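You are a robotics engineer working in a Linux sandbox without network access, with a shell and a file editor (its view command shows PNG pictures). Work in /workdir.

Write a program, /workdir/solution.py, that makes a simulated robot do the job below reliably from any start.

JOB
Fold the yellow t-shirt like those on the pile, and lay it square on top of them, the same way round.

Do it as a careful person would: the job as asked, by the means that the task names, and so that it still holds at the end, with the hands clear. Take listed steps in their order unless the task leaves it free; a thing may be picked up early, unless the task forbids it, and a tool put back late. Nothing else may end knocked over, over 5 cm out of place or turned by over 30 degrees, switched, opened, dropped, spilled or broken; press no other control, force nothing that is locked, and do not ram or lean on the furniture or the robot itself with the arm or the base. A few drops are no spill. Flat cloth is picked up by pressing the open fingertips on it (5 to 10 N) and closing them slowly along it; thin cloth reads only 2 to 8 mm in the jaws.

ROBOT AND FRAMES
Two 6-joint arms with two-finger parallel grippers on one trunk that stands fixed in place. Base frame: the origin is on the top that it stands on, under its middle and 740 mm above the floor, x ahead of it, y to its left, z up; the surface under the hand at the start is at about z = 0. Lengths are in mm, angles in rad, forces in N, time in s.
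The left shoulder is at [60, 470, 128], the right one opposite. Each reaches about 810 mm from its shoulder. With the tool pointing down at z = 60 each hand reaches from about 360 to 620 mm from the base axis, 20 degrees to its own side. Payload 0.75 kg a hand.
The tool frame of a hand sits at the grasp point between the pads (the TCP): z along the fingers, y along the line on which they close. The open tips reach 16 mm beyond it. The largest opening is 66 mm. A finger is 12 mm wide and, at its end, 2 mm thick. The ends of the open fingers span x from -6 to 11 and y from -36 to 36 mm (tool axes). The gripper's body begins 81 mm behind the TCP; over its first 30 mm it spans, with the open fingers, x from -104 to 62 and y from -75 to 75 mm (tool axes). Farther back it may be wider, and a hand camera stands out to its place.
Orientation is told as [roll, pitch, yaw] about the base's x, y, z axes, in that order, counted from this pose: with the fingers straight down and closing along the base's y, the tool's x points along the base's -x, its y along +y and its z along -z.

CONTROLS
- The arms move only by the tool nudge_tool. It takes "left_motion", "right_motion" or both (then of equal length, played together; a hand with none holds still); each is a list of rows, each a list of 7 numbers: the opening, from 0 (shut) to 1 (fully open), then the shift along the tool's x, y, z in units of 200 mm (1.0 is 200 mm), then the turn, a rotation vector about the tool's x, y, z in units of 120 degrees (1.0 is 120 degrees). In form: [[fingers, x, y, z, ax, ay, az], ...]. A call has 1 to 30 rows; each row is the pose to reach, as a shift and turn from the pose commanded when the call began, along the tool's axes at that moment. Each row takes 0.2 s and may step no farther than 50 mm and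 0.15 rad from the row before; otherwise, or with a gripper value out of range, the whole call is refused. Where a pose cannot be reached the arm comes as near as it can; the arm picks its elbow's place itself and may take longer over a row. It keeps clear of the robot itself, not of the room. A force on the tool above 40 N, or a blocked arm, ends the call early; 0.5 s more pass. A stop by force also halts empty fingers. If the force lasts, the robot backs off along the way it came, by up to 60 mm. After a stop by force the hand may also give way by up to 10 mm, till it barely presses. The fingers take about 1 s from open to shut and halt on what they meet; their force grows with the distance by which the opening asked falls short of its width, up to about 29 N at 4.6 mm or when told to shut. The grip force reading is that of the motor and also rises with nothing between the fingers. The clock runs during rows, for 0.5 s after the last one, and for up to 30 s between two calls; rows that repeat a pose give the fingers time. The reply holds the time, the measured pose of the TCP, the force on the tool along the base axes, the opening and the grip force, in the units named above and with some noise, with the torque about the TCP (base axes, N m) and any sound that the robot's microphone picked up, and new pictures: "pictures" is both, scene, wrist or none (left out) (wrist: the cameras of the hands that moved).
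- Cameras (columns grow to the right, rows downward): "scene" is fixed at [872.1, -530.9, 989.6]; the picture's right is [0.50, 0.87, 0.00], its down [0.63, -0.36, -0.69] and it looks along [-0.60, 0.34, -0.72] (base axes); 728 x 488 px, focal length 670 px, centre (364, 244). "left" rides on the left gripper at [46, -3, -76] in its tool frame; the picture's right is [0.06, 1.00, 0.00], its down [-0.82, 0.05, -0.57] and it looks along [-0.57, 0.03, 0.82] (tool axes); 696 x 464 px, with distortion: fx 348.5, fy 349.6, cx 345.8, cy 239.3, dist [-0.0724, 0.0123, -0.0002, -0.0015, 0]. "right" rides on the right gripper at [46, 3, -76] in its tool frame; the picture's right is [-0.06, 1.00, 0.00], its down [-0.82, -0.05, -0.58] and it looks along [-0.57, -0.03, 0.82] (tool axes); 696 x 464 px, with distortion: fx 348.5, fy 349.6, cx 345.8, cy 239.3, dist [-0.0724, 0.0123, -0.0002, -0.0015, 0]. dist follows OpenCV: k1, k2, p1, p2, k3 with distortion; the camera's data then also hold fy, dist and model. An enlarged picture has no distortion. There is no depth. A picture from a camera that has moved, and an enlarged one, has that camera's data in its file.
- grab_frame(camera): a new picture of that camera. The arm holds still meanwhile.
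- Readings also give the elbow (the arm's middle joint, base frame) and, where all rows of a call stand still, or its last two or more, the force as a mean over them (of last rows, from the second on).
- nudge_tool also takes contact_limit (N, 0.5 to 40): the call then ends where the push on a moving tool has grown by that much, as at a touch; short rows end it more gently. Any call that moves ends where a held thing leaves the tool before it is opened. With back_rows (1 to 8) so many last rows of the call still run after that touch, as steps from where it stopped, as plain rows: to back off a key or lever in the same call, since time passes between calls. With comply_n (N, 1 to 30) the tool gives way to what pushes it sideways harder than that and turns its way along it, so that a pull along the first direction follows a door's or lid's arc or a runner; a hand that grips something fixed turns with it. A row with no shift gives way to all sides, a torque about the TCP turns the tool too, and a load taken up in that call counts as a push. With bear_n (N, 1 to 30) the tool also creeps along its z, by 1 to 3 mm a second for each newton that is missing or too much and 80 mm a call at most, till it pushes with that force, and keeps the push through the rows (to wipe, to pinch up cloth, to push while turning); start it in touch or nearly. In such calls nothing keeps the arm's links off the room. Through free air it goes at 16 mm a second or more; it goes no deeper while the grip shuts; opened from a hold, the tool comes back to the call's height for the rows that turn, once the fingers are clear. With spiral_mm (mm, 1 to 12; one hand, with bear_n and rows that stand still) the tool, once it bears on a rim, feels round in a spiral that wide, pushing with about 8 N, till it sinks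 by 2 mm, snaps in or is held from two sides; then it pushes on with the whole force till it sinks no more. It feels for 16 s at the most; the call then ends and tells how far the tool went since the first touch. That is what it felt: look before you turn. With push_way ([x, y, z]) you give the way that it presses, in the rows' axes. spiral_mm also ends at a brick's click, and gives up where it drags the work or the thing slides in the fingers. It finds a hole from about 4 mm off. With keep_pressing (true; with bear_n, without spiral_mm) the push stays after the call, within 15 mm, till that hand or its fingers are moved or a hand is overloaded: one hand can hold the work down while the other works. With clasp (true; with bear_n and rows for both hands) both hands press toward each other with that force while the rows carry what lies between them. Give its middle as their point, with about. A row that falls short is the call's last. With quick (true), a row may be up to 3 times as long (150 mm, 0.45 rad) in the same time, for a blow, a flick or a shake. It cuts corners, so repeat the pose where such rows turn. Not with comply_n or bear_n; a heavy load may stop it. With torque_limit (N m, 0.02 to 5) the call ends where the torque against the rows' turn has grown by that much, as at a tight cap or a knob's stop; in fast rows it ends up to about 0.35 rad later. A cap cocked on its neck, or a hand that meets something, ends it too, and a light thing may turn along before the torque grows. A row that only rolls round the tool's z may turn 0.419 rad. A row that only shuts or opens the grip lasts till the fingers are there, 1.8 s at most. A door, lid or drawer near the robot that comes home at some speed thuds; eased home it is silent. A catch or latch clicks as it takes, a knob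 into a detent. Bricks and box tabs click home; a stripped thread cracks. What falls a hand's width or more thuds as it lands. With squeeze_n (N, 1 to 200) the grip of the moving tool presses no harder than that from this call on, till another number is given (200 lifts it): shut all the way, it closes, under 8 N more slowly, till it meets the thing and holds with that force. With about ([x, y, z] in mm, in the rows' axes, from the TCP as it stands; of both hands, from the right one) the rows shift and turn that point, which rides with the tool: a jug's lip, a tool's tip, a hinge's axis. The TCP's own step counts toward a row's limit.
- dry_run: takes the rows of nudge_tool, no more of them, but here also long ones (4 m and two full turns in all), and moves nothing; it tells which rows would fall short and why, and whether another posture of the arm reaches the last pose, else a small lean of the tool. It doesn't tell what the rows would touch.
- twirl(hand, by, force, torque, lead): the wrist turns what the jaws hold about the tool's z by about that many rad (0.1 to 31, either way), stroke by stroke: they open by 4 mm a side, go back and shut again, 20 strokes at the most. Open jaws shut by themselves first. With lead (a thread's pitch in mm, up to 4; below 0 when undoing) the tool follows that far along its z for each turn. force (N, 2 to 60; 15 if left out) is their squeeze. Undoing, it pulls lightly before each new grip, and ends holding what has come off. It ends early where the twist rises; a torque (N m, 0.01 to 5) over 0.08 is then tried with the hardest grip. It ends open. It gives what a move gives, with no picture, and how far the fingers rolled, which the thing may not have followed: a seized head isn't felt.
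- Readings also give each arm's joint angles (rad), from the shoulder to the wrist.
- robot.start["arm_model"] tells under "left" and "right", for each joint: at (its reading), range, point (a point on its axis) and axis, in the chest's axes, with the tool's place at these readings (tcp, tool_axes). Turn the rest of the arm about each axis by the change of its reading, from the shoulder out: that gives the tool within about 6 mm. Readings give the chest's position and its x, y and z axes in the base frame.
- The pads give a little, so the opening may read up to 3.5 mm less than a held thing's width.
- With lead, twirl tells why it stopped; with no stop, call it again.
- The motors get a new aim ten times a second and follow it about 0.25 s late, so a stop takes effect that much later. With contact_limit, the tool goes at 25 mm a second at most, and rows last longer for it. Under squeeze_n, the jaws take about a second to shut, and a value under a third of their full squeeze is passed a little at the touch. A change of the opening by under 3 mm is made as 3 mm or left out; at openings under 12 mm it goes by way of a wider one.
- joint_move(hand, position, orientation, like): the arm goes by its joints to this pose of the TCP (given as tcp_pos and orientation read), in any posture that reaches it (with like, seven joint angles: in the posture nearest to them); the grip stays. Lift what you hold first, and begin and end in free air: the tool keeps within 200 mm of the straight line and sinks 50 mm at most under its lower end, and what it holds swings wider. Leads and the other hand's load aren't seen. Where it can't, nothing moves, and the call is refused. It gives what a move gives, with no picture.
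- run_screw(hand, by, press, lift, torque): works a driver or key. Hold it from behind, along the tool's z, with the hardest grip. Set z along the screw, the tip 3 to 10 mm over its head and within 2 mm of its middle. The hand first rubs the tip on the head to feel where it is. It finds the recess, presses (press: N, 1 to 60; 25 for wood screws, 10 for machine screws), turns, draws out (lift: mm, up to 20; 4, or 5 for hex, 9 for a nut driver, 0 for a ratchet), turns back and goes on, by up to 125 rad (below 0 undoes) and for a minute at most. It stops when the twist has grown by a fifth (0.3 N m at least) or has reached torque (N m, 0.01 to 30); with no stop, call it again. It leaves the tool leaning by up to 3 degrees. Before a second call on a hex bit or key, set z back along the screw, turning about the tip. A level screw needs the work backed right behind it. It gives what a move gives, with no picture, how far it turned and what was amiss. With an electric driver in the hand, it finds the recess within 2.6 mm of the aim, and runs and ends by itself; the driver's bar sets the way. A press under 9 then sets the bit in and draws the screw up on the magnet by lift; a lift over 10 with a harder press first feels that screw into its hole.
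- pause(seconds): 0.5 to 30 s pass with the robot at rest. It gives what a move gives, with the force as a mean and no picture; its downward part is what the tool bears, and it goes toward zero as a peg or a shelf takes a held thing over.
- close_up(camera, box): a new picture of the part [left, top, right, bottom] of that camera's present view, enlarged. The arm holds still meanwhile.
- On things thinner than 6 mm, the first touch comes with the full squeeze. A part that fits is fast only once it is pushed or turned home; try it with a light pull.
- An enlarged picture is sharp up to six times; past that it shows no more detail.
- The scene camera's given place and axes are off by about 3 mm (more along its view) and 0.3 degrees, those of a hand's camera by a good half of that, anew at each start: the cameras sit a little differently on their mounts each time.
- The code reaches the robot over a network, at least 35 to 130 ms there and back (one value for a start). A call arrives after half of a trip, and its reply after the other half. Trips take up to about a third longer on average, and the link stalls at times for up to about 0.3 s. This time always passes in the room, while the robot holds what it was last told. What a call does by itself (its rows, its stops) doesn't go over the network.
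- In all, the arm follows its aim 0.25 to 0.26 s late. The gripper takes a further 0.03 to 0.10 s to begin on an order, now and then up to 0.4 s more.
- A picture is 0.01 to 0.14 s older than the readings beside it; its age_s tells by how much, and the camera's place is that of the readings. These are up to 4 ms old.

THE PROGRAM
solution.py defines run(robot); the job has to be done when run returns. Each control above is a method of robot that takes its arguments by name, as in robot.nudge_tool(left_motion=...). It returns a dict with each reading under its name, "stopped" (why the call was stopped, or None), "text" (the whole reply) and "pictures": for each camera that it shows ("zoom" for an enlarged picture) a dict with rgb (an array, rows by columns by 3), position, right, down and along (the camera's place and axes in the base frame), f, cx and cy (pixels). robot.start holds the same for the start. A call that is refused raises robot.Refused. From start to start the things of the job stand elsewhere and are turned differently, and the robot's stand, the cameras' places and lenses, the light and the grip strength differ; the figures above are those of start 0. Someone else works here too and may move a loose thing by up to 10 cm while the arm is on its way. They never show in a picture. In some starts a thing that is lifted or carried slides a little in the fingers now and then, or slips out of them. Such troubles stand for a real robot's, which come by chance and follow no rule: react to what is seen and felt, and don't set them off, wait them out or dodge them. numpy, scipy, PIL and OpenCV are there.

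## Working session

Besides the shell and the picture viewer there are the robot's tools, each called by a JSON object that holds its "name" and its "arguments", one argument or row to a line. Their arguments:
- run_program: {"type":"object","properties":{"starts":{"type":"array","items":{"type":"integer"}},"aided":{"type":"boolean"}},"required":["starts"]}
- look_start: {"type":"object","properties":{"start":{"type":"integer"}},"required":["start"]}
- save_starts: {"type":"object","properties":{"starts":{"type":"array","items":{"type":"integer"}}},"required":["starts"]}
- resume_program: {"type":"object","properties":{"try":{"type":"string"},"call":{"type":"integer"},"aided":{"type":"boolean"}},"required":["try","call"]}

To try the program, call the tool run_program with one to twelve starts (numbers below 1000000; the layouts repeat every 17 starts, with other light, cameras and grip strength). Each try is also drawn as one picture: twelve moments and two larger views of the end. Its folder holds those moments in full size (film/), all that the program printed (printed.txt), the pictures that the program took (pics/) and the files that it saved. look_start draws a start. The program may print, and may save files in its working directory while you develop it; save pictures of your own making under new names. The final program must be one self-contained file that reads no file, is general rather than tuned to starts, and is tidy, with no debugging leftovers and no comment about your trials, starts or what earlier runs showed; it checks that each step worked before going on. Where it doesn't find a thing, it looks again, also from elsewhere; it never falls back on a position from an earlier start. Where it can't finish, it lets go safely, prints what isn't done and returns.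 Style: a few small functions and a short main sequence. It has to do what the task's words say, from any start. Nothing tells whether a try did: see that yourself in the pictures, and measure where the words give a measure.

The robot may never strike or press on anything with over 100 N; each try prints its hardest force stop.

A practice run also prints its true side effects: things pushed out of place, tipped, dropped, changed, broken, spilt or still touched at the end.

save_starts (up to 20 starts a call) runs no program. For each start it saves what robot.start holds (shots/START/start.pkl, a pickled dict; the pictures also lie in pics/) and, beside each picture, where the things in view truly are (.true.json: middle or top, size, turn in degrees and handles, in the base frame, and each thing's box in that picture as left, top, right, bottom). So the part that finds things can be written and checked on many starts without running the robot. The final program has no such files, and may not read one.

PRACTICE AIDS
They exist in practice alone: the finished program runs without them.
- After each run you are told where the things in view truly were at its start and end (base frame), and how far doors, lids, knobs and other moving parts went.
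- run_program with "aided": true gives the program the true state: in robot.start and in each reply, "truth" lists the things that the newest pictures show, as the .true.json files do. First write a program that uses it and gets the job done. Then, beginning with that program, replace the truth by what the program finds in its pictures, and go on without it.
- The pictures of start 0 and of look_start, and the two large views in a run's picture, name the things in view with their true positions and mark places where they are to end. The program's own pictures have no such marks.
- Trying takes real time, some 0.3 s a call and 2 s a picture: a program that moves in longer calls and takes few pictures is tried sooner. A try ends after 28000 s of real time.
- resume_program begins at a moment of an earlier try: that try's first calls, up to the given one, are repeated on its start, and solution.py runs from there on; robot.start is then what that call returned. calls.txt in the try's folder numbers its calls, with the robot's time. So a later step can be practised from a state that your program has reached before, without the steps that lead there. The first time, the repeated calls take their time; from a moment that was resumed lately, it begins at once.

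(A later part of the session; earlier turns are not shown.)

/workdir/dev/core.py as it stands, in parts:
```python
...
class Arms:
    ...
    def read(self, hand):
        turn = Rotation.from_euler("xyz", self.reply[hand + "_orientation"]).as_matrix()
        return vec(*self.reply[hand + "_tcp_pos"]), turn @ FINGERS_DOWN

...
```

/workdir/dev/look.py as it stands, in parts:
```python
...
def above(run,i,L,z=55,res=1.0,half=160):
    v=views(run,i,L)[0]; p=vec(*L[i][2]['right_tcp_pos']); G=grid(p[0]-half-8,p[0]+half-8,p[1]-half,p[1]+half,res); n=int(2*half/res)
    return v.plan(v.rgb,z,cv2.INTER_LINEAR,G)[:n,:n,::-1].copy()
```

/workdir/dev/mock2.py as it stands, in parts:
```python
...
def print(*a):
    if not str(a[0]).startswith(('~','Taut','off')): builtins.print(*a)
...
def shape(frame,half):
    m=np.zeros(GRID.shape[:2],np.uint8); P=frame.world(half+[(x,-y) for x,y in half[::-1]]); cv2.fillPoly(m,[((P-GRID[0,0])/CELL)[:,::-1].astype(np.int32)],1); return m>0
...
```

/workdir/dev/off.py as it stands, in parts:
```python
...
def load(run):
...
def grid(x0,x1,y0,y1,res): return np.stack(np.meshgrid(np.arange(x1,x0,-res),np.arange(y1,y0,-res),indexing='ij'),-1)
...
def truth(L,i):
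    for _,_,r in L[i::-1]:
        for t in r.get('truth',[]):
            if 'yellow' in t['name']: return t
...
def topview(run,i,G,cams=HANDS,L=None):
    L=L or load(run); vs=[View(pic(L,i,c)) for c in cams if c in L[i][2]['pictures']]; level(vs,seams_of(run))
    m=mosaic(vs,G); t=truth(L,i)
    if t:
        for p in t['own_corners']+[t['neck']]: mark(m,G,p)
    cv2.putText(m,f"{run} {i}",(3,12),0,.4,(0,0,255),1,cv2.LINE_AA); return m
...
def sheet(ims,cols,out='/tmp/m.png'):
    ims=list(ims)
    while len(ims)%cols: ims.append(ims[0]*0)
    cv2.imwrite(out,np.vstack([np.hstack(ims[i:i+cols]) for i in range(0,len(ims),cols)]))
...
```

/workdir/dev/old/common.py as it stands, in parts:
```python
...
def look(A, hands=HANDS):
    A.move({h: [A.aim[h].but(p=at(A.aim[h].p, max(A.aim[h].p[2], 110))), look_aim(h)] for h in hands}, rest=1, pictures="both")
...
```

```bash
cd /workdir/dev; cat fold.py dbg.py variant.py f5.py b.sh
```

```text
# ---------------------------------------------------------------- folding

def fold_side(arms, mask, frame, own, width, second):
    """Turns the side that lies toward the hand own in over the back, for a strip that wide which tapers to the hem."""
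    other, flip = HANDS[own == "left"], vec(1, SIDE[own])
    points = frame.local(GRID[mask]) * flip
    side = edge(points, 1, -60, -25)
    aims = {own: pinch_aim(own, frame.world(vec(edge(points, 0, side - 40, side - 10) - 20, side - 5) * flip), frame.turn, 0, 0.45)}
    for y in np.arange(min(edge(points, 1, -400, -280) - 14, 170), 130, -5):
        spot = vec(edge(points, 0, y - 4, y + 4, -1) + 9, y)
        aims[other] = pinch_aim(other, frame.world(spot * flip), frame.turn + SIDE[own] * 0.9, 0, 0.5)
        if aims[other]:
            break
    shifts = pinch(arms, aims, mask)
    paths = {}
    for hand, band, wide, allowance in ((own, (-75, -35), width - 26, P["allow"][0]), (other, (-350, -280), width, P["allow"][1])):
        x, y = frame.local(arms.tips(hand)[:2] - shifts[hand]) * flip
        line = (edge(points, 1, *band, -1) if second else -wide / 2) + wide + allowance
        line = min(line, y - 36)
        print("~side", hand, round(x), round(y), round(line))
        end = Aim(at(frame.world(vec(x, 2 * line - y) * flip) + shifts[hand], 20), 2 * frame.turn - aims[hand].yaw)
        paths[hand] = arch(arms.aim[hand].high(8), end, P["arch"] * (y - line))
    set_down(arms, paths, 25)
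    release(arms, {hand: -SIDE[own] * wipe * frame.axes[1] for hand, wipe in ((own, 12), (other, P["wipe"]))})


def upper_half(strip):
    """The frame of the strip's collar half: from the collar's end along its middle line."""
    collar = edge(strip.points, 0, -80, 80, -1)
    near, far = (strip.frame.world(section(strip.points, collar + x, collar + x + 40)[0]) for x in (65, 180))
    return Frame(near - 85 * unit(far - near), angle(far - near))


def fold_hem(arms, strip, length):
    """Lays the hem end of the strip over toward the collar, so that what is left is length long."""
    aims, paths, frame = {}, {}, upper_half(strip)
    points = frame.local(GRID[strip.mask])
    middle, width = section(points, strip.size[0] - 60, strip.size[0] - 25)
    for hand in HANDS:
        y = middle[1] + SIDE[hand] * (width / 2 - 18)
        aims[hand] = pinch_aim(hand, frame.world((edge(points, 0, y - 12, y + 12) - 9, y)), frame.turn - SIDE[hand] * np.pi / 2, 0.65, 0.6)
    shifts = pinch(arms, aims, strip.mask, 3)
    for hand in HANDS:
        x, y = frame.local(arms.tips(hand)[:2] - shifts[hand])
        print("~hem", hand, round(x), round(y))
        end = frame.world((2 * length - x + 18, y - middle[1])) + shifts[hand]
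        yaw = 2 * frame.turn - SIDE[hand] * np.pi - aims[hand].yaw
        paths[hand] = arch(arms.aim[hand].high(10), Aim(at(end, 28), yaw, -0.65 * SIDE[hand] * frame.axes[1]), 145)
    set_down(arms, paths, 30)
    release(arms, dict.fromkeys(HANDS, -10 * frame.axes[0]))


def show(name, box, sense=-1):
    print(name, box.frame.origin.round(), box.size.round(), round(box.frame.turn, 2), round(box.fill, 2), round(box.jut), f"n{neck(box.points * vec(sense, 1)):.0f}")


def fold(arms, eyes, mask, frame, size):
    """Sides in, hem up; gives the box round the folded shirt."""
    for hand in HANDS[::-1]:
        fold_side(arms, mask, frame, hand, size[1], hand == "left")
        mask = eyes.shirt(8)
    strip = Box(mask)
    show("strip", strip)
    fold_hem(arms, strip, size[0] - 10)
    parcel = Box(eyes.shirt(14))
    show("parcel", parcel)
    return parcel


# ---------------------------------------------------------------- stacking

class Pile:
    """The folded shirts. Only the right hand reaches their place, so they are pushed nearer for a while."""

    def __init__(self, arms, eyes):
        self.arms, self.eyes, self.home, self.topped = arms, eyes, None, False
        self.find(vec(340, eyes.pile_edge - 95))
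        self.size = self.box.size + vec(13, 9)

    def find(self, place):
        kinds, z = ((GREEN, YELLOW, RED), PILE_TOP + 4) if self.topped else ((GREEN,), PILE_TOP - 14)
        self.box = self.eyes.from_above(place, kinds, z)
        self.frame = self.box.frame
        show("~pile", self.box, 1)

    def push(self, goal):
        """One push sideways, with the right hand's open fingertips against the lowest shirt."""
        arms, sense = self.arms, np.sign(goal.origin[1] - self.frame.origin[1])

        def beside(frame, gap, z):
            p = frame.world((0, -sense * (self.size[1] / 2 + 3 + gap)))
            return Aim(at(p, z), frame.turn + np.pi / 2, 0.4 * sense * frame.axes[1], 1.0)

        arms.move({"right": [beside(self.frame, 30, 150), beside(self.frame, 30, 30)]})
        arms.settle(["right"])
        arms.move({"right": [beside(self.frame, 25, 10)]})
        arms.move({"right": [beside(self.frame, 0, 8), beside(goal, 0, 8)]}, step=15)
        arms.move({"right": [beside(goal, 30, 14)]})

    def slide(self, goal):
        for _ in range(4):
            if abs(goal.origin[1] - self.frame.origin[1]) < 22:
                return
            try:
                self.push(goal)
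            except Hitch as hitch:
                print("While pushing the pile:", hitch)
            self.find(goal.origin)
        raise Hitch("the pile does not slide to where it is pushed")

    def bring(self, y):
        self.find(self.frame.origin)
        self.home = self.home or self.frame
        self.slide(Frame((self.home.origin[0], y), self.home.turn))

    def put_back(self):
        if self.home:
            self.slide(self.home)
            self.home = None


def at_corners(frame, x, half, z, opening=0.0):
    """Both hands over a folded shirt, half mm to either side of the frame's x axis."""
    return {h: Aim(at(frame.world((x, SIDE[h] * half)), z), frame.turn - SIDE[h] * np.pi / 2, -SIDE[h] * lean * frame.axes[1], opening)
            for h, lean in zip(HANDS, (0.72, 0.35))}


def lay_on_pile(arms, parcel, pile):
    """Takes the folded shirt by the corners of its fold, which turns it face up, and draws it down on the pile."""
    fold_x, end = parcel.size[0] / 2, parcel.size[0] / 2 + 4
    middle, width = section(parcel.points, fold_x - 50, fold_x - 15)
    half = width / 2 - 19
    hover = at_corners(pile.frame, 30 - end, half, PILE_TOP + 40, 0.75)
    arms.travel({h: [aim.high(170), aim] for h, aim in hover.items()}, rest=1, pictures="wrist")
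    found = {h: drift(View(arms.reply["pictures"][h]), pile.box.mask, pile.frame.world((-end + 15, SIDE[h] * (half + 10))), PILE_TOP - 14, (GREEN,)) for h in HANDS}
    print("~hover", found)
    carry(arms, [{h: aim.high(150) for h, aim in hover.items()}])

    def over(x, z):
        return {h: aim.but(p=aim.p + at(found[h][0], 0)) for h, aim in at_corners(pile.frame, x, half, PILE_TOP + z).items()}

    frame = Frame(parcel.frame.world((fold_x, middle[1])), parcel.frame.turn)
    pinch(arms, at_corners(frame, -12, half, 0, 0.75), parcel.mask, 5)
    carry(arms, [at_corners(frame, -50, half, 110), at_corners(frame, -120, half, 280), over(end - 4, 2 * end + 20)], step=30, rest=3)
    set_down(arms, by_hand([over(end - 10, 2 * end - 30), over(end - 40, 2 * end - 57), over(92 - end, 70), over(30 - end, 16)]), 20)
    arms.grip(HANDS, 0.6)
    carry(arms, [{h: arms.aim[h].but(p=arms.aim[h].p + at(-26 * pile.frame.axes[0], 4)) for h in HANDS}], step=15)
    carry(arms, [{h: arms.aim[h].but(p=arms.aim[h].p + vec(0, 40 * SIDE[h], 70)) for h in HANDS}])
    arms.move({"left": [Aim(vec(250, 250, 300), -0.5, grip=1.0)]})


def stack(arms, eyes, parcel, pile):
    """Brings the pile within reach of both hands and lays the shirt on it."""
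    pile.bring(min(-200, parcel.frame.origin[1] - parcel.size[1] / 2 - pile.size[1] / 2 - 35))
    lay_on_pile(arms, parcel, pile)
    top = eyes.from_above(pile.frame.origin, (YELLOW, RED), PILE_TOP + 8)
    show("top", top, 1)
    print("off", pile.frame.local(top.frame.origin).round(), round(top.frame.turn - pile.frame.turn, 2))
    pile.topped = True


def take_off(arms, eyes, pile):
    """Lifts the shirt off the pile, if it lies there, and draws it down on the table."""
    for _ in range(3):
        mask = eyes.shirt(PILE_TOP + 8)
        on_pile = GRID[mask & np.all(np.abs(pile.frame.local(GRID)) < pile.size / 2 - 15, axis=-1)]
        if len(on_pile) < 100:
            pile.topped = False
            return pile.find(pile.frame.origin)
        aim = pinch_aim("right", min(on_pile, key=lambda p: norm(p - pile.frame.world((65, 55)))), 0.0, 0, 0.6)
        pinch(arms, {"right": aim}, mask, PILE_TOP + 5)
        arms.move({"left": [Aim(vec(230, 380, 380), -0.25, grip=1.0)]})
        arms.move({"right": [Aim(p, 0.6) for p in (at(pile.frame.origin, 490), vec(220, 40, 470), vec(420, 40, 30))]}, step=30)
        release(arms, {"right": vec(20, 0)})
    raise Hitch("the shirt does not come off the pile")


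import pickle, time, builtins
class Spy:
    """development only: logs every call"""
    def __init__(s, robot):
        s._r = robot; s.start = robot.start; s.Refused = robot.Refused; s.n = 0; s.log = []; s.f = open("log.txt", "w"); s.t0 = time.time(); s.y = None
        s.rec("start", {}, robot.start); globals()["print"] = s.say
    def say(s, *a):
        s.f.write("## " + " ".join(str(x) for x in a) + "\n"); s.f.flush()
    def rec(s, name, kw, r):
        s.log.append((name, kw, {k: ({c: {a: b for a, b in p.items() if a != "rgb"} for c, p in v.items()} if k == "pictures" else v) for k, v in r.items()}))
        t = f"{s.n} {name[:5]} t={r.get('time_s', 0):.1f} w={time.time() - s.t0:.0f}"
        for h in HANDS:
            if h + "_motion" in kw: t += f" | {h[0]}{len(kw[h + '_motion'])} {np.round(r[h + '_tcp_pos']).astype(int).tolist()} F{np.round(r[h + '_wrist_force']).astype(int).tolist()} g{r[h + '_finger_gap']}/{r[h + '_grasp_force']:.0f}"
        t += "".join(f" {k}={v}" for k, v in kw.items() if not k.endswith("motion") and v != "none" and k != "push_way")
        ex = [l for l in r["text"].split("\n") if not l.startswith(("time_s", "left_", "right_", "chest", "left joints", "right joints"))]
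        if ex and name != "close_up": t += " !! " + " / ".join(ex)[:260]
        for y in r.get("truth", []):
            if "yellow" in y["name"] and "own_corners" in y: t += f"\n      Y {np.array(y['own_corners'] + [y['neck']], int).tolist()} open {y['lies_open']} top {y['top_z']:.0f}"
        s.f.write(t + "\n"); s.f.flush()
    def __getattr__(s, name):
        fn = getattr(s._r, name)
        def call(**kw):
            r = fn(**kw); s.n += 1; s.rec(name, kw, r)
            if s.n % 10 == 0: s.dump()
            return r
        return call
    def dump(s): pickle.dump(s.log, open("log.pkl", "wb"))
import os
def variant():
    try:
        for k in range(99):
            try: os.mkdir(f"/workdir/dev/lock/{k}"); return k
            except FileExistsError: pass
    except Exception as e:
        print("no lock", e); return int(time.time() * 1000) % 3
ROUNDS = 9
VAR = [dict(arch=a, wipe=w, allow=al) for a, al in ((1.05, (22, 16)), (0.6, (16, 12))) for w in (12, 0)]
def run(robot):
    global P
    S = Spy(robot); arms = Arms(S); eyes = Eyes(arms); print(eyes.seams); pile = None
    while arms.reply["time_s"] < 420:
        try:
            if pile:
                take_off(arms, eyes, pile); pile.put_back()
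            mask, frame = spread_out(arms, eyes)
            k = variant() % len(VAR); P = VAR[k]; print("V", k, "@", S.n)
            pile = pile or Pile(arms, eyes)
            stack(arms, eyes, fold(arms, eyes, mask, frame, pile.size), pile)
        except Hitch as h:
            print("END", h); let_go(arms)
    try:
        if pile: pile.put_back()
    except Hitch as h: print("END", h)
    S.dump()
#!/bin/bash
cd /workdir/dev; cat "$@" > ../solution.py; python3 -m py_compile ../solution.py && echo built
```

```bash
cd /workdir/dev; cat sum.py st.py strip.py look.py off.py; ls /workdir; ls /workdir/runs | tail -30
```

```text
"""sum.py RUN [starts]: one line per start"""
import sys,glob,re,os
for d in sorted(glob.glob(f'/workdir/runs/{sys.argv[1]}_start*'),key=lambda d:int(d.split('start')[-1])):
    s=d.split('start')[-1]
    if sys.argv[2:] and s not in sys.argv[2:]: continue
    out=[]; n=0
    for l in open(d+'/log.txt'):
        if re.match(r'\d+ ',l): n=int(l.split()[0]); continue
        if not l.startswith('## ') or l[3] in '~[': continue
        l=l[3:].strip()
        m=re.match(r'bare (\S+) collar (\d+) stray (\S+) short (\d+) print (.)',l)
        if m: f=max(float(m[1])/.012,int(m[2])/20,float(m[3])/.01,int(m[4])/22); out.append(f"|{f:.1f}"*(f<5)+"|"*(f>=5)+"p"*(m[5]=='T')); continue
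        l=re.sub(r'Taking.*likeness (\d)\.(\d)\d',r'h\1\2',l); l=re.sub(r'Taut at (\d+) mm',r'T\1',l); l=l.replace('Trying again: ',f'!{n}:').replace('END ',f'END{n}:').replace('miss left','mL').replace('miss right','mR')
        l=re.sub(r'stopped in row \d+ \((.).*?\): the (force|held|arm).*',r'\2-\1',l); l=re.sub(r'(strip|parcel|top) \[.*?\] ',r'\1',l); l=re.sub(r'\.(?=[ \]])','',l); l=re.sub(r' +',' ',l).replace('[ ','[').replace(' @ ','@')
        out.append(l[:48])
    print(s+':',' '.join(out).replace('| ','|').replace(' T','T'))
"""st.py RUN starts... : fold stages, one row per run"""
exec(open('/workdir/dev/look.py').read())
R=float(os.environ.get('R',2.1)); G=grid(110,630,-270,290,R); rows=[]; N=int(os.environ.get('N',6))
for s in sys.argv[2:]:
    run=f'{sys.argv[1]}_start{s}'; L=load(run); v=[l.split() for l in open(f'/workdir/runs/{run}/log.txt') if l.startswith('## V')][0]; n=int(v[-1]); row=[]
    for i in [i for i in surveys(L) if i>=n][:N-1]:
        m=topview(run,i,G,L=L); t=truth(L,i); cv2.putText(m,f"{v[2]} top {t['top_z']:.0f}" if t else '',(3,26),0,.4,(0,0,0),1,cv2.LINE_AA); row.append(m)
    a=aboves(L)
    if len(a)>=3:
        m=cv2.resize(above(run,a[-1],L),G.shape[1::-1]); t=truth(L,a[-1]); cv2.putText(m,f"top {t['top_z']:.0f}" if t else '',(3,26),0,.4,(0,0,0),1,cv2.LINE_AA); row.append(m)
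    rows+=row+[np.zeros((*G.shape[:2],3),np.uint8)]*(N-len(row))
sheet(rows,N)
"""strip.py RUN starts... : unfolding surveys with the pinch marks (blue left, green right)"""
exec(open('/workdir/dev/look.py').read())
R=float(os.environ.get('R',2.9)); G=grid(90,660,-310,330,R); rows=[]; N=int(os.environ.get('N',7))
for a in sys.argv[2:]:
    s,_,f=a.partition(':'); run=f'{sys.argv[1]}_start{s}'; L=load(run); row=[]; S=surveys(L)
    v=[int(l.split()[-1]) for l in open(f'/workdir/runs/{run}/log.txt') if l.startswith('## V')]
    for i,j in [(i,j) for i,j in zip(S,S[1:]+[len(L)]) if os.environ.get("A") or not v or i<=v[0]][int(f or 0):][:N]:
        m=topview(run,i,G,L=L)
        for n,kw,r in L[i:j]:
            for h,c in zip(HANDS,((255,0,0),(0,140,0))):
                M=kw.get(h+'_motion')
                if M and len(M)==2 and M[0][0]==0 and np.abs(M).max()<1e-6 and r[h+'_tcp_pos'][2]<60:
                    ax=Rotation.from_euler('xyz',r[h+'_orientation']).as_matrix()@FINGERS_DOWN; p=vec(*r[h+'_tcp_pos'])+16*ax[:,2]
                    cv2.line(m,px(G,p-16*ax[:,1]),px(G,p+16*ax[:,1]),c,2,cv2.LINE_AA)
        row.append(m)
    rows+=row+[np.zeros((*G.shape[:2],3),np.uint8)]*(N-len(row))
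sheet(rows,N)
exec(open('/workdir/dev/off.py').read())
def surveys(L): return [i for i,(n,kw,r) in enumerate(L) if i and kw.get('pictures')=='wrist' and len(r['pictures'])==2 and r['left_tcp_pos'][2]>300]
def aboves(L): return [i for i,(n,kw,r) in enumerate(L) if i and kw.get('pictures')=='wrist' and len(r['pictures'])==1 and r['right_tcp_pos'][2]>230 and 'right' in r['pictures']]
def above(run,i,L,z=55,res=1.0,half=160):
    v=views(run,i,L)[0]; p=vec(*L[i][2]['right_tcp_pos']); G=grid(p[0]-half-8,p[0]+half-8,p[1]-half,p[1]+half,res); n=int(2*half/res)
    return v.plan(v.rgb,z,cv2.INTER_LINEAR,G)[:n,:n,::-1].copy()
for _f in ('core','vision','shapes'): exec(open(f'/workdir/dev/{_f}.py').read())
import pickle,time,glob,os,sys
np.set_printoptions(precision=1,suppress=True,linewidth=200)
def load(run):
    run='/workdir/runs/'+run if not run.startswith('/') else run
    L=pickle.load(open(run+'/log.pkl','rb'))
    n=sorted({int(os.path.basename(f)[:3]) for f in glob.glob(run+'/pics/*.png')}); k=0
    for _,_,r in L:
        if r.get('pictures'):
            for c,p in r['pictures'].items(): p['file']=f"{run}/pics/{n[k]:03d}_{c}.png"
            k+=1
    return L
def pic(L,i,c):
    p=dict(L[i][2]['pictures'][c]); p['rgb']=cv2.imread(p['file'])[...,::-1].copy(); return p
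def seams_of(run):
    s=int(run.split('start')[-1])%17; d=pickle.load(open(f'/workdir/shots/{s}/start.pkl','rb'))
    se=find_seams(View(d['pictures']['scene'])); return level([View(d['pictures'][c]) for c in HANDS],se,True)
def grid(x0,x1,y0,y1,res): return np.stack(np.meshgrid(np.arange(x1,x0,-res),np.arange(y1,y0,-res),indexing='ij'),-1)
def mosaic(views,G,z=4):
    acc=np.zeros((*G.shape[:2],3)); w=np.zeros(G.shape[:2])
    for v in views:
        ok=cv2.erode(((v.kind!=DARK)&(v.kind!=0)).astype(np.uint8)|cv2.morphologyEx(((v.kind!=DARK)&(v.kind!=0)).astype(np.uint8),cv2.MORPH_CLOSE,disc(3)),disc(2))
        k=v.plan(ok,z,grid=G)*(np.linalg.norm(np.dstack([G,0*G[...,0]])-v.place,axis=2)/500)**-8+1e-9*v.plan(ok*0+1,z,grid=G)
        acc+=v.plan(v.rgb,z,cv2.INTER_LINEAR,G)*k[...,None]; w+=k
    return (acc/np.maximum(w,1e-12)[...,None])[...,::-1].astype(np.uint8).copy()
def truth(L,i):
    for _,_,r in L[i::-1]:
        for t in r.get('truth',[]):
            if 'yellow' in t['name']: return t
def mark(m,G,p,col=(0,0,255),r=3):
    res=G[0,0,0]-G[1,0,0]; cv2.circle(m,(int(round((G[0,0,1]-p[1])/res)),int(round((G[0,0,0]-p[0])/res))),r,col,1,cv2.LINE_AA)
def topview(run,i,G,cams=HANDS,L=None):
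    L=L or load(run); vs=[View(pic(L,i,c)) for c in cams if c in L[i][2]['pictures']]; level(vs,seams_of(run))
    m=mosaic(vs,G); t=truth(L,i)
    if t:
        for p in t['own_corners']+[t['neck']]: mark(m,G,p)
    cv2.putText(m,f"{run} {i}",(3,12),0,.4,(0,0,255),1,cv2.LINE_AA); return m
def looks(L): return [i for i,(n,kw,r) in enumerate(L) if 'right' in r.get('pictures',{}) and 'left' in r['pictures'] and i and abs(r['right_tcp_pos'][2]-410)<15 and abs(r['right_tcp_pos'][0]-200)<15]
def sheet(ims,cols,out='/tmp/m.png'):
    ims=list(ims)
    while len(ims)%cols: ims.append(ims[0]*0)
    cv2.imwrite(out,np.vstack([np.hstack(ims[i:i+cols]) for i in range(0,len(ims),cols)]))
def views(run,i,L=None):
    L=L or load(run); vs=[View(pic(L,i,c)) for c in HANDS if c in L[i][2]['pictures']]; level(vs,seams_of(run)); return vs
def px(G,p): res=G[0,0,0]-G[1,0,0]; return (int(round((G[0,0,1]-p[1])/res)),int(round((G[0,0,0]-p[0])/res)))
def poly(m,G,pts,col): cv2.polylines(m,[np.array([px(G,p) for p in pts])],True,col,1,cv2.LINE_AA)
__pycache__
dev
pics
runs
shots
solution.py
start0
026_start9
027_start9
028_start9
029_start9
030_start13
031_start13
031_start19
031_start2
031_start26
031_start30
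031_start36
031_start43
031_start47
031_start53
031_start60
031_start64
031_start9
034_start9
035_start200
035_start201
035_start202
035_start203
035_start204
035_start205
035_start206
035_start207
035_start208
035_start209
035_start210
035_start211
```

```bash
cd /workdir/dev; python3 sum.py 035 | cut -c1-900
```

```text
200: |h00 mRT371 |2.0p h10T297 |1.0 h10 mL rightT296 |0.5 V 0@56 strip[426 194] 0.09 0.99 13 n2 parcel[216 207] 0.1 0.95 9 n-4 top[222 218] 0.09 0.96 9 n44 off [2 10] -0.02 |h00T340 |p h05T297 |0.6 V 2@146 strip[419 209] -0.03 0.86 31 n-23 parcel[236 228] 0.61 0.86 12 ninf END180:force-l While opening the hands: a hand fell short
201: |h00 !3:force-r |h00T166 |h00T408 |h00T374 |p h09T314 |0.5 V 2@57 strip[424 171] -0.05 0.97 23 n25 END78:force-r |h00T483 |h00T340 |p h10T291 |0.8 V 1@123 mR strip[424 190] -0.1 0.97 9 ninf mR parcel[216 206] -0.09 0.96 10 n-14 While pushing the pile: force-r While pushing the pile: force-r While pushing the pile: force-r While pushing the pile: force-r END178:the pile does not slide to where it is pu
202: |h00 mRT178 |p h05T453 |h00T227 |p h00T352 |h02T401 |p h00T324 |h00T484 |h00T487 |h09UT320 END134:the shirt would not lie flat |1.1 h09 mL !147:held-l |1.2 V 0@150 strip[403 189] 0.1 0.95 17 n24 mL right parcel[215 191] 0.12 0.97 8 n17 While pushing the pile: force-r While pushing the pile: force-r While pushing the pile: force-r While pushing the pile: force-r END201:the pile does not slide to where it is pu
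203: |h00T196 |p h04T462 |h00T488 |h08U !44:force-l |h08UT306 |0.2p h09UT291 |0.4 V 2@93 END104:a hand fell short |h05T271 !117:a hand fell short |h07T344 |3.0p h07T305 |1.4 h08T327 |0.8 V 3@159 strip[408 172] -0.02 0.95 13 n30 parcel[200 202] 0.0 0.92 7 n21 top[224 210] 0.09 0.92 15 ninf off [1 4] -0.03
204: |h00 !3:force-r |h00 !8:force-r |h00 !13:force-r |h00T306 |p h03T347 |h09UT310 |0.7 V 3@67 strip[417 181] 0.12 0.98 19 n2 parcel[216 187] 0.16 0.98 9 n-5 mL top[222 199] 0.1 0.96 16 n8 off [-7 -1] -0.07 |h04 !136:held-l |p h00T428 |p h06T277 |1.8 h10T308 |0.8 V 1@179 strip[404 198] 0.0 0.91 18 ninf parcel[217 247] 0.02 0.9 15 ninf top[239 214] 0.14 0.91 15 n-3 off [-3 -2] -0.07
205: |h00T383 |h00T363 |p h04T274 |3.3 h00T400 |h00T223 |h03T255 |2.1 h04T313 |1.4 h10U !94:force-l |1.5 V 3@97 mL
206: |h00 mR mRT183 |p h00T322 |h09UT306 |1.5 h09T321 |0.5 V 0@69 strip[411 181] 0.14 0.97 14 n25 parcel[214 188] 0.16 0.98 8 n22 top[219 190] 0.0 0.98 13 n14 off [-9 6] -0.05 |p h00T288 |h05T481 |h04 mLT315 |h00T237 |p h03T324 |h09T284 |3.2p h00T192 |h00T424 |p h00T480 END256:the shirt would not lie flat
207: |h00T383 |h00T374 |p h09T316 |1.4 h09T328 |1.2 V 1@58
208: |h00T207 |p h00 !16:force-r |p h00 !22:force-l |p h00T411 |p h04T317 |3.6 h10UT293 |1.2 h07T326 |1.2 V 1@85 strip[392 198] 0.0 0.98 21 ninf parcel[203 215] 0.03 0.94 15 n-43 top[209 217] 0.14 0.95 13 n-22 off [-15 0] 0.02 |h00T331 |3.2 h01T325 |0.9p h09UT291 |1.6 h05 mR !208:a hand fell short |h05T425 |h06U !229:force-l |h07U !235:force-l |h06UT317 |0.4p h06UT318 END283:the shirt would not lie flat
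209: |h00 mL rightT243 |h00 !25:held-r |h03T436 |h00T353 |p h09T329 |1.5 h10 !78:the cloth slipped from a hand |h07 !85:a hand fell short While opening the hands: a hand fell short |h09T293 |1.2 V 0@101
210: |h00 mRT340 |p h07 mR !34:the cloth slipped from a hand |h00T300 |p h00T365 |h09U mRT333 |2.6 h05T340 |2.5 h05UT314 |h10U !137:the cloth slipped from a hand |h03T282 END151:the shirt would not lie flat
211: |h00T383 |h00 !23:held-l |h00T267 |h03 !43:the cloth slipped from a hand |h04T441 |p h00T339 |h00T493 |h00T340 |h00T451 END111:the shirt would not lie flat |h00T354 |h09UT259 |0.5 V 2@151 strip[414 194] 0.0 0.97 23 n-6 parcel[211 229] 0.1 0.94 19 ninf top[188 233] 0.12 0.84 10 ninf off [-7 -15] 0.03
```

```bash
cd /workdir/dev; cat > st.py <<'EOF'
"""st.py RUN start[.cycle]... : fold stages, one row per cycle"""
exec(open('/workdir/dev/look.py').read())
R=float(os.environ.get('R',2.1)); G=grid(110,630,-270,290,R); rows=[]; N=int(os.environ.get('N',6))
for a_ in sys.argv[2:]:
    s,_,c=a_.partition('.'); run=f'{sys.argv[1]}_start{s}'; L=load(run); V=[l.split() for l in open(f'/workdir/runs/{run}/log.txt') if l.startswith('## V')]; v=V[int(c or 0)]; n=int(v[-1]); row=[]
    end=int(V[int(c or 0)+1][-1]) if len(V)>int(c or 0)+1 else len(L)
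    S=[i for i in surveys(L) if n<=i<end][:N-1]
    for i in S:
        m=topview(run,i,G,L=L); t=truth(L,i); cv2.putText(m,f"{v[2]} top {t['top_z']:.0f}" if t else '',(3,26),0,.4,(0,0,0),1,cv2.LINE_AA); row.append(m)
    nxt=[i for i in surveys(L) if i>S[-1]]+[len(L)]
    a=[i for i in aboves(L) if S[-1]<i<nxt[0]]
    if len(a)>=2:
        m=cv2.resize(above(run,a[-1],L),G.shape[1::-1]); t=truth(L,a[-1]); cv2.putText(m,f"top {t['top_z']:.0f}" if t else '',(3,26),0,.4,(0,0,0),1,cv2.LINE_AA); row.append(m)
    rows+=row+[np.zeros((*G.shape[:2],3),np.uint8)]*(N-len(row))
sheet(rows,N)
EOF
rm -f /tmp/m.png; N=5 R=1.8 python3 st.py 035 200 206 204 201.1
```

```text
(no output)
```

View /tmp/m.png

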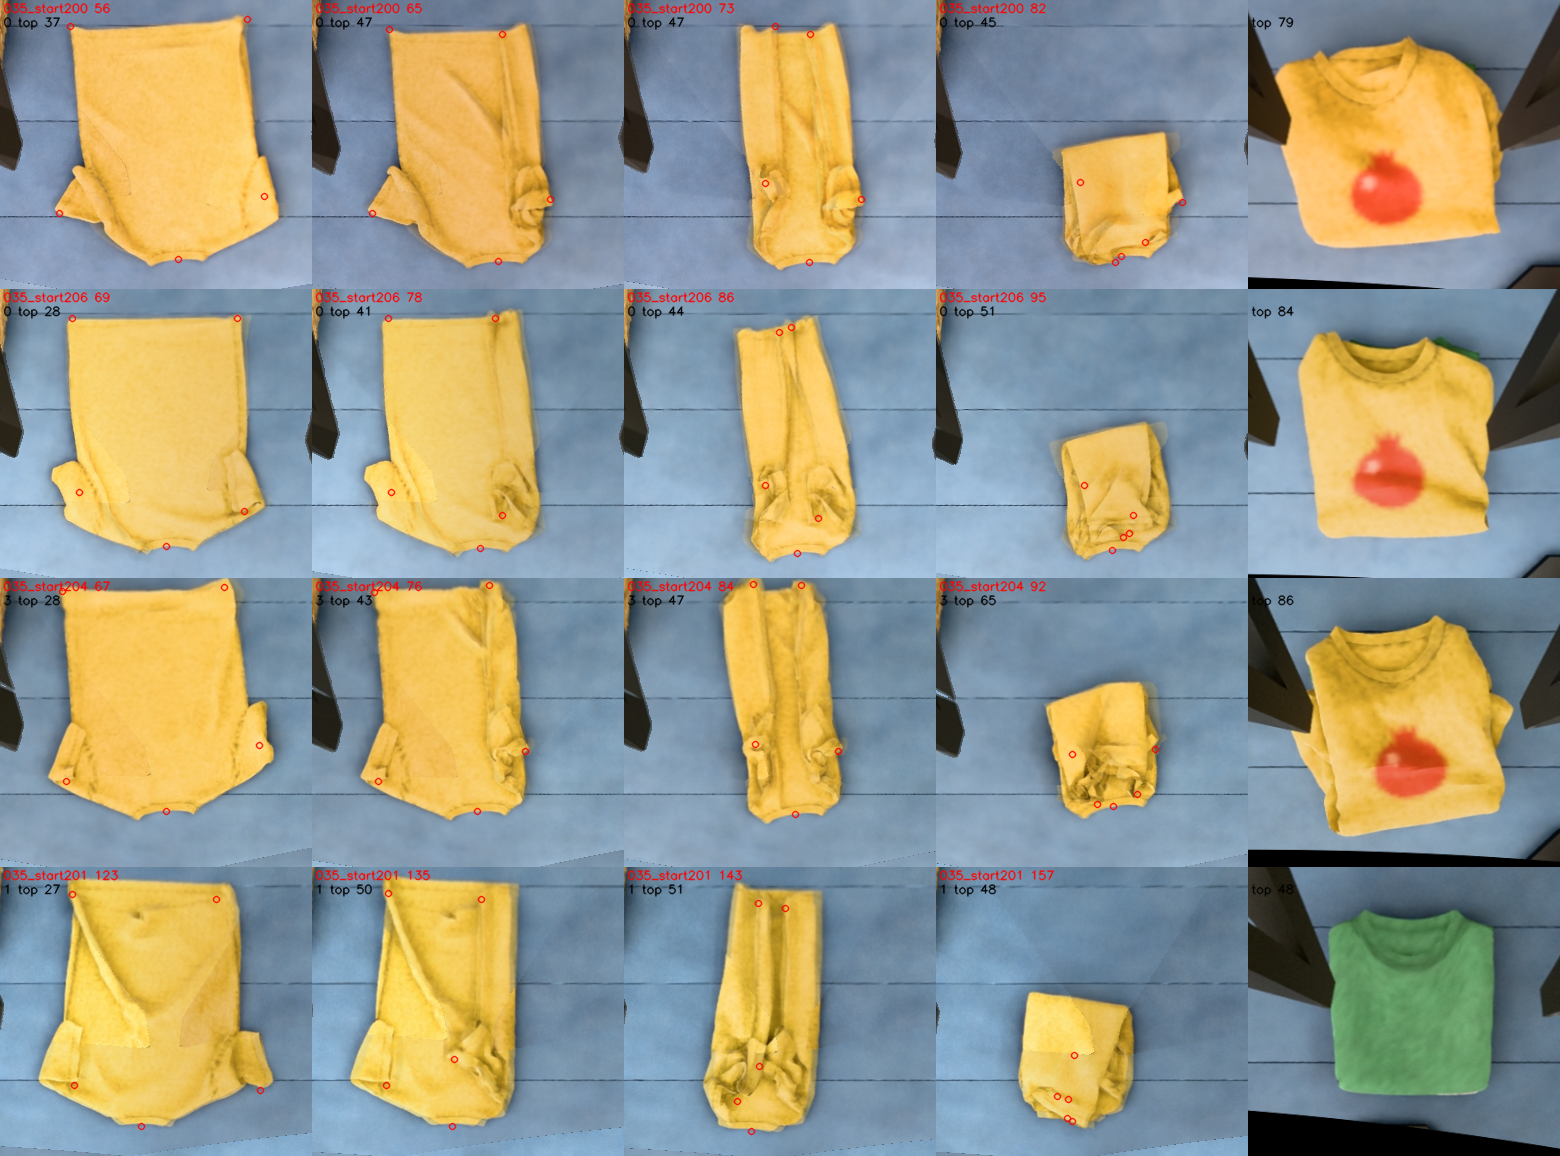

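```bash
cd /workdir/dev
python3 - <<'EOF'
exec(open('/workdir/dev/look.py').read())
L=load('035_start206'); a=aboves(L); print(a)
for t in L[a[3]][2]['truth']: print(t)
print()
for t in L[69][2]['truth']: print(t)
EOF
ls /workdir/runs/035_start206; cat /workdir/runs/035_start206/calls.txt | head -3; grep -n "~side\|~down\|~drift\|~hem" /workdir/runs/035_start206/log.txt | sed -n 1,60p | tail -32
```

```text
[70, 96, 101, 114, 125, 130]
{'name': 'yellow t-shirt', 'centre': [304.0, -248.0, 58.0], 'corners': [[396.0, -340.0, 44.0], [431.0, -165.0, 57.0], [209.0, -174.0, 54.0], [221.0, -340.0, 70.0]], 'top_z': 84.0, 'own_corners': [[385.0, -222.0, 46.0], [379.0, -275.0, 60.0], [362.0, -269.0, 54.0], [297.0, -194.0, 51.0]], 'lies_open': 0.27, 'neck': [418.0, -226.0, 44.0]}
{'name': 'folded green t-shirt', 'centre': [325.0, -253.0, 31.0], 'size': [189.0, 229.0, 21.0], 'yaw': -88.0, 'tilt': 0, 'foot_top_z': [21.0, 42.0]}
{'name': 'folded white t-shirt', 'centre': [325.0, -256.0, 10.0], 'size': [189.0, 229.0, 21.0], 'yaw': -91.0, 'tilt': 0, 'foot_top_z': [-2.0, 22.0]}

{'name': 'yellow t-shirt', 'centre': [359.0, 2.0, 5.0], 'corners': [[571.0, -149.0, 12.0], [576.0, 170.0, 2.0], [216.0, 175.0, 9.0], [240.0, -192.0, 8.0]], 'top_z': 28.0, 'own_corners': [[578.0, 160.0, 2.0], [577.0, -137.0, 3.0], [230.0, -149.0, 12.0], [264.0, 147.0, 1.0]], 'lies_open': 0.89, 'neck': [167.0, -9.0, 2.0]}
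calls.txt
film
film.png
log.pkl
log.txt
pics
printed.txt
solution.py
1 2.4 s nudge_tool
2 7.1 s nudge_tool
3 8.7 s nudge_tool
230:## ~hem right 402 -43
235:## ~down {'left': [1.0, -1.0, 1.0], 'right': [-0.0, -0.0, 1.0]}
264:## ~drift left [-10.   4.] 1.00
265:## ~drift right [ -4. -10.] 1.00
276:## ~down {'left': [2.0, 2.0, -2.0], 'right': [0.0, 0.0, 2.0]}
293:## ~drift right [ 6. -4.] 0.98
332:## ~drift left [-2.  4.] 0.96
333:## ~drift right [2. 6.] 0.95
353:## ~down {'left': [0.0, -1.0, 1.0], 'right': [2.0, -3.0, -0.0]}
364:## ~drift left [4. 0.] 0.96
365:## ~drift right [ 2. -6.] 0.98
391:## ~down {'left': [-2.0, -7.0, 6.0], 'right': [-1.0, -1.0, -0.0]}
404:## ~drift left [ 2. -4.] 0.97
405:## ~drift right [-8. -2.] 1.00
434:## ~down {'left': [1.0, -2.0, 3.0], 'right': [2.0, -2.0, 0.0]}
445:## ~drift left [-4.  4.] 0.95
446:## ~drift right [-2.  6.] 0.95
466:## ~down {'left': [-0.0, -1.0, 2.0], 'right': [0.0, -2.0, 0.0]}
477:## ~drift left [-4.  6.] 0.96
478:## ~drift right [-10.  10.] 0.96
500:## ~down {'left': [1.0, -2.0, 4.0], 'right': [1.0, -1.0, 1.0]}
511:## ~drift left [  6. -10.] 0.97
512:## ~drift right [-2. -2.] 0.99
530:## ~down {'left': [-1.0, -2.0, 2.0], 'right': [-1.0, -3.0, -0.0]}
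541:## ~drift left [-2.  0.] 0.96
542:## ~drift right [-2. -2.] 0.99
560:## ~down {'left': [-1.0, -2.0, 2.0], 'right': [-11.0, -11.0, 4.0]}
571:## ~drift left [2. 2.] 0.89
572:## ~drift right [2. 0.] 0.98
592:## ~down {'left': [0.0, -1.0, 2.0], 'right': [0.0, -2.0, 1.0]}
603:## ~drift left [-8.  0.] 0.99
604:## ~drift right [2. 2.] 0.98
```

```bash
cd /workdir/dev; sed -n 1,60p old/fold_031.py; grep -h "^## V" /workdir/runs/031_start*/log.txt | head -0; for d in /workdir/runs/031_start*; do echo $(basename $d) $(grep -h "^## V" $d/log.txt); done; tail -12 /workdir/runs/031_start9/solution.py
```

```text
# ---------------------------------------------------------------- folding

def edge(points, axis, low, high):
    """The farthest that the points reach along an axis, of those between low and high on the other."""
    band = points[(points[:, 1 - axis] > low) & (points[:, 1 - axis] < high), axis]
    if len(band) < 20:
        raise Hitch("an edge of the shirt is not where it should be")
    return np.percentile(band, 99)


def fold_sleeves(arms, mask, frame):
    """Pulls the shoulders smooth by the sleeves, and lays the sleeves in over the back."""
    aims = {}
    for hand in HANDS:
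        flip = vec(1, SIDE[hand])
        points = frame.local(GRID[mask]) * flip
        points = points[points[:, 0] < -235]
        x = points[points[:, 1] > points[:, 1].max() - 14, 0].mean()
        aims[hand] = pinch_aim(hand, frame.world(vec(x, edge(points, 1, x - 5, x + 5) - 6) * flip), frame.turn, 0, 0.5)
    pinch(arms, aims, mask)
    carry(arms, [{h: arms.aim[h].high(22) for h in HANDS}, {h: arms.aim[h].but(p=at(arms.aim[h].p[:2] + 22 * SIDE[h] * frame.axes[1], 22)) for h in HANDS}], step=15, rest=1)
    arms.settle(HANDS)
    paths = {}
    for hand in HANDS:
        x, y = frame.local(arms.tips(hand)[:2]) * vec(1, SIDE[hand])
        print("~sleeve", hand, round(x), round(y))
        to = min(2 * 178 - y + 14, y - 6) if P["sleeves"] == "in" else y - 6
        paths[hand] = arch(arms.aim[hand], Aim(at(frame.world((x, to * SIDE[hand])), 16), frame.turn), 0.35 * (y - to))
    set_down(arms, paths, 20)
    arms.grip(HANDS, 0.75)


def fold_side(arms, mask, frame, own, half):
    """Turns the side that lies toward the hand own over the line half mm from the shirt's middle."""
    other, flip = HANDS[own == "left"], vec(1, SIDE[own])
    points = frame.local(GRID[mask]) * flip
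    side = edge(points, 1, -60, -25)
    aims = {own: pinch_aim(own, frame.world(vec(edge(points, 0, side - 40, side - 10) - 20, side - 5) * flip), frame.turn, 0, 0.45)}
    for y in np.arange(min(edge(points, 1, -400, -280) - 14, 170), 130, -5):
        spot = vec(9 - edge(points * vec(-1, 1), 0, y - 4, y + 4), y)
        aims[other] = pinch_aim(other, frame.world(spot * flip), frame.turn + SIDE[own] * 0.9, 0, 0.5)
        if aims[other]:
            break
    shifts = pinch(arms, aims, mask)
    paths = {}
    for hand, slack in ((own, 20), (other, 30)):
        x, y = frame.local(arms.tips(hand)[:2] - shifts[hand]) * flip
        print("~side", hand, round(x), round(y))
        end = Aim(at(frame.world(vec(x, 2 * half - y + slack) * flip) + shifts[hand], 20), 2 * frame.turn - aims[hand].yaw)
        paths[hand] = arch(arms.aim[hand].high(8), end, 0.85 * (y - half))
    set_down(arms, paths, 25, pictures="both")
    release(arms, -SIDE[own] * frame.axes[1], 12)


def fold_hem(arms, mask, strip, length):
    """Lays the hem end of the strip over toward the collar, so that what is left is length long."""
    points = strip.frame.local(GRID[mask])
    collar = -edge(points * vec(-1, 1), 0, -80, 80)
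031_start13 ## V flat @ 31
031_start19 ## V in @ 86
031_start2 ## V None @ 96
031_start26 ## V None @ 54
031_start30 ## V None @ 31
031_start36
031_start43 ## V flat @ 26
031_start47
031_start53
031_start60 ## V in @ 27
031_start64 ## V flat @ 88
031_start9 ## V in @ 27
VAR = [dict(sleeves="in"), dict(sleeves="flat"), dict(sleeves=None)]
def run(robot):
    global P
    S = Spy(robot); arms = Arms(S)
    try:
        eyes = Eyes(arms); print(eyes.seams)
        mask, frame = spread_out(arms, eyes)
        P = VAR[variant() % len(VAR)]; print("V", P["sleeves"], "@", S.n)
        mask = fold(arms, eyes, mask, frame, vec(222, 185))
        stack(arms, eyes, mask)
    except Hitch as h: print("END", h)
    finally: S.dump()
```

```bash
cd /workdir/dev; rm -f /tmp/m.png; N=6 R=2.0 python3 st.py 031 9 60 19 13 43
```

```text
(no output)
```

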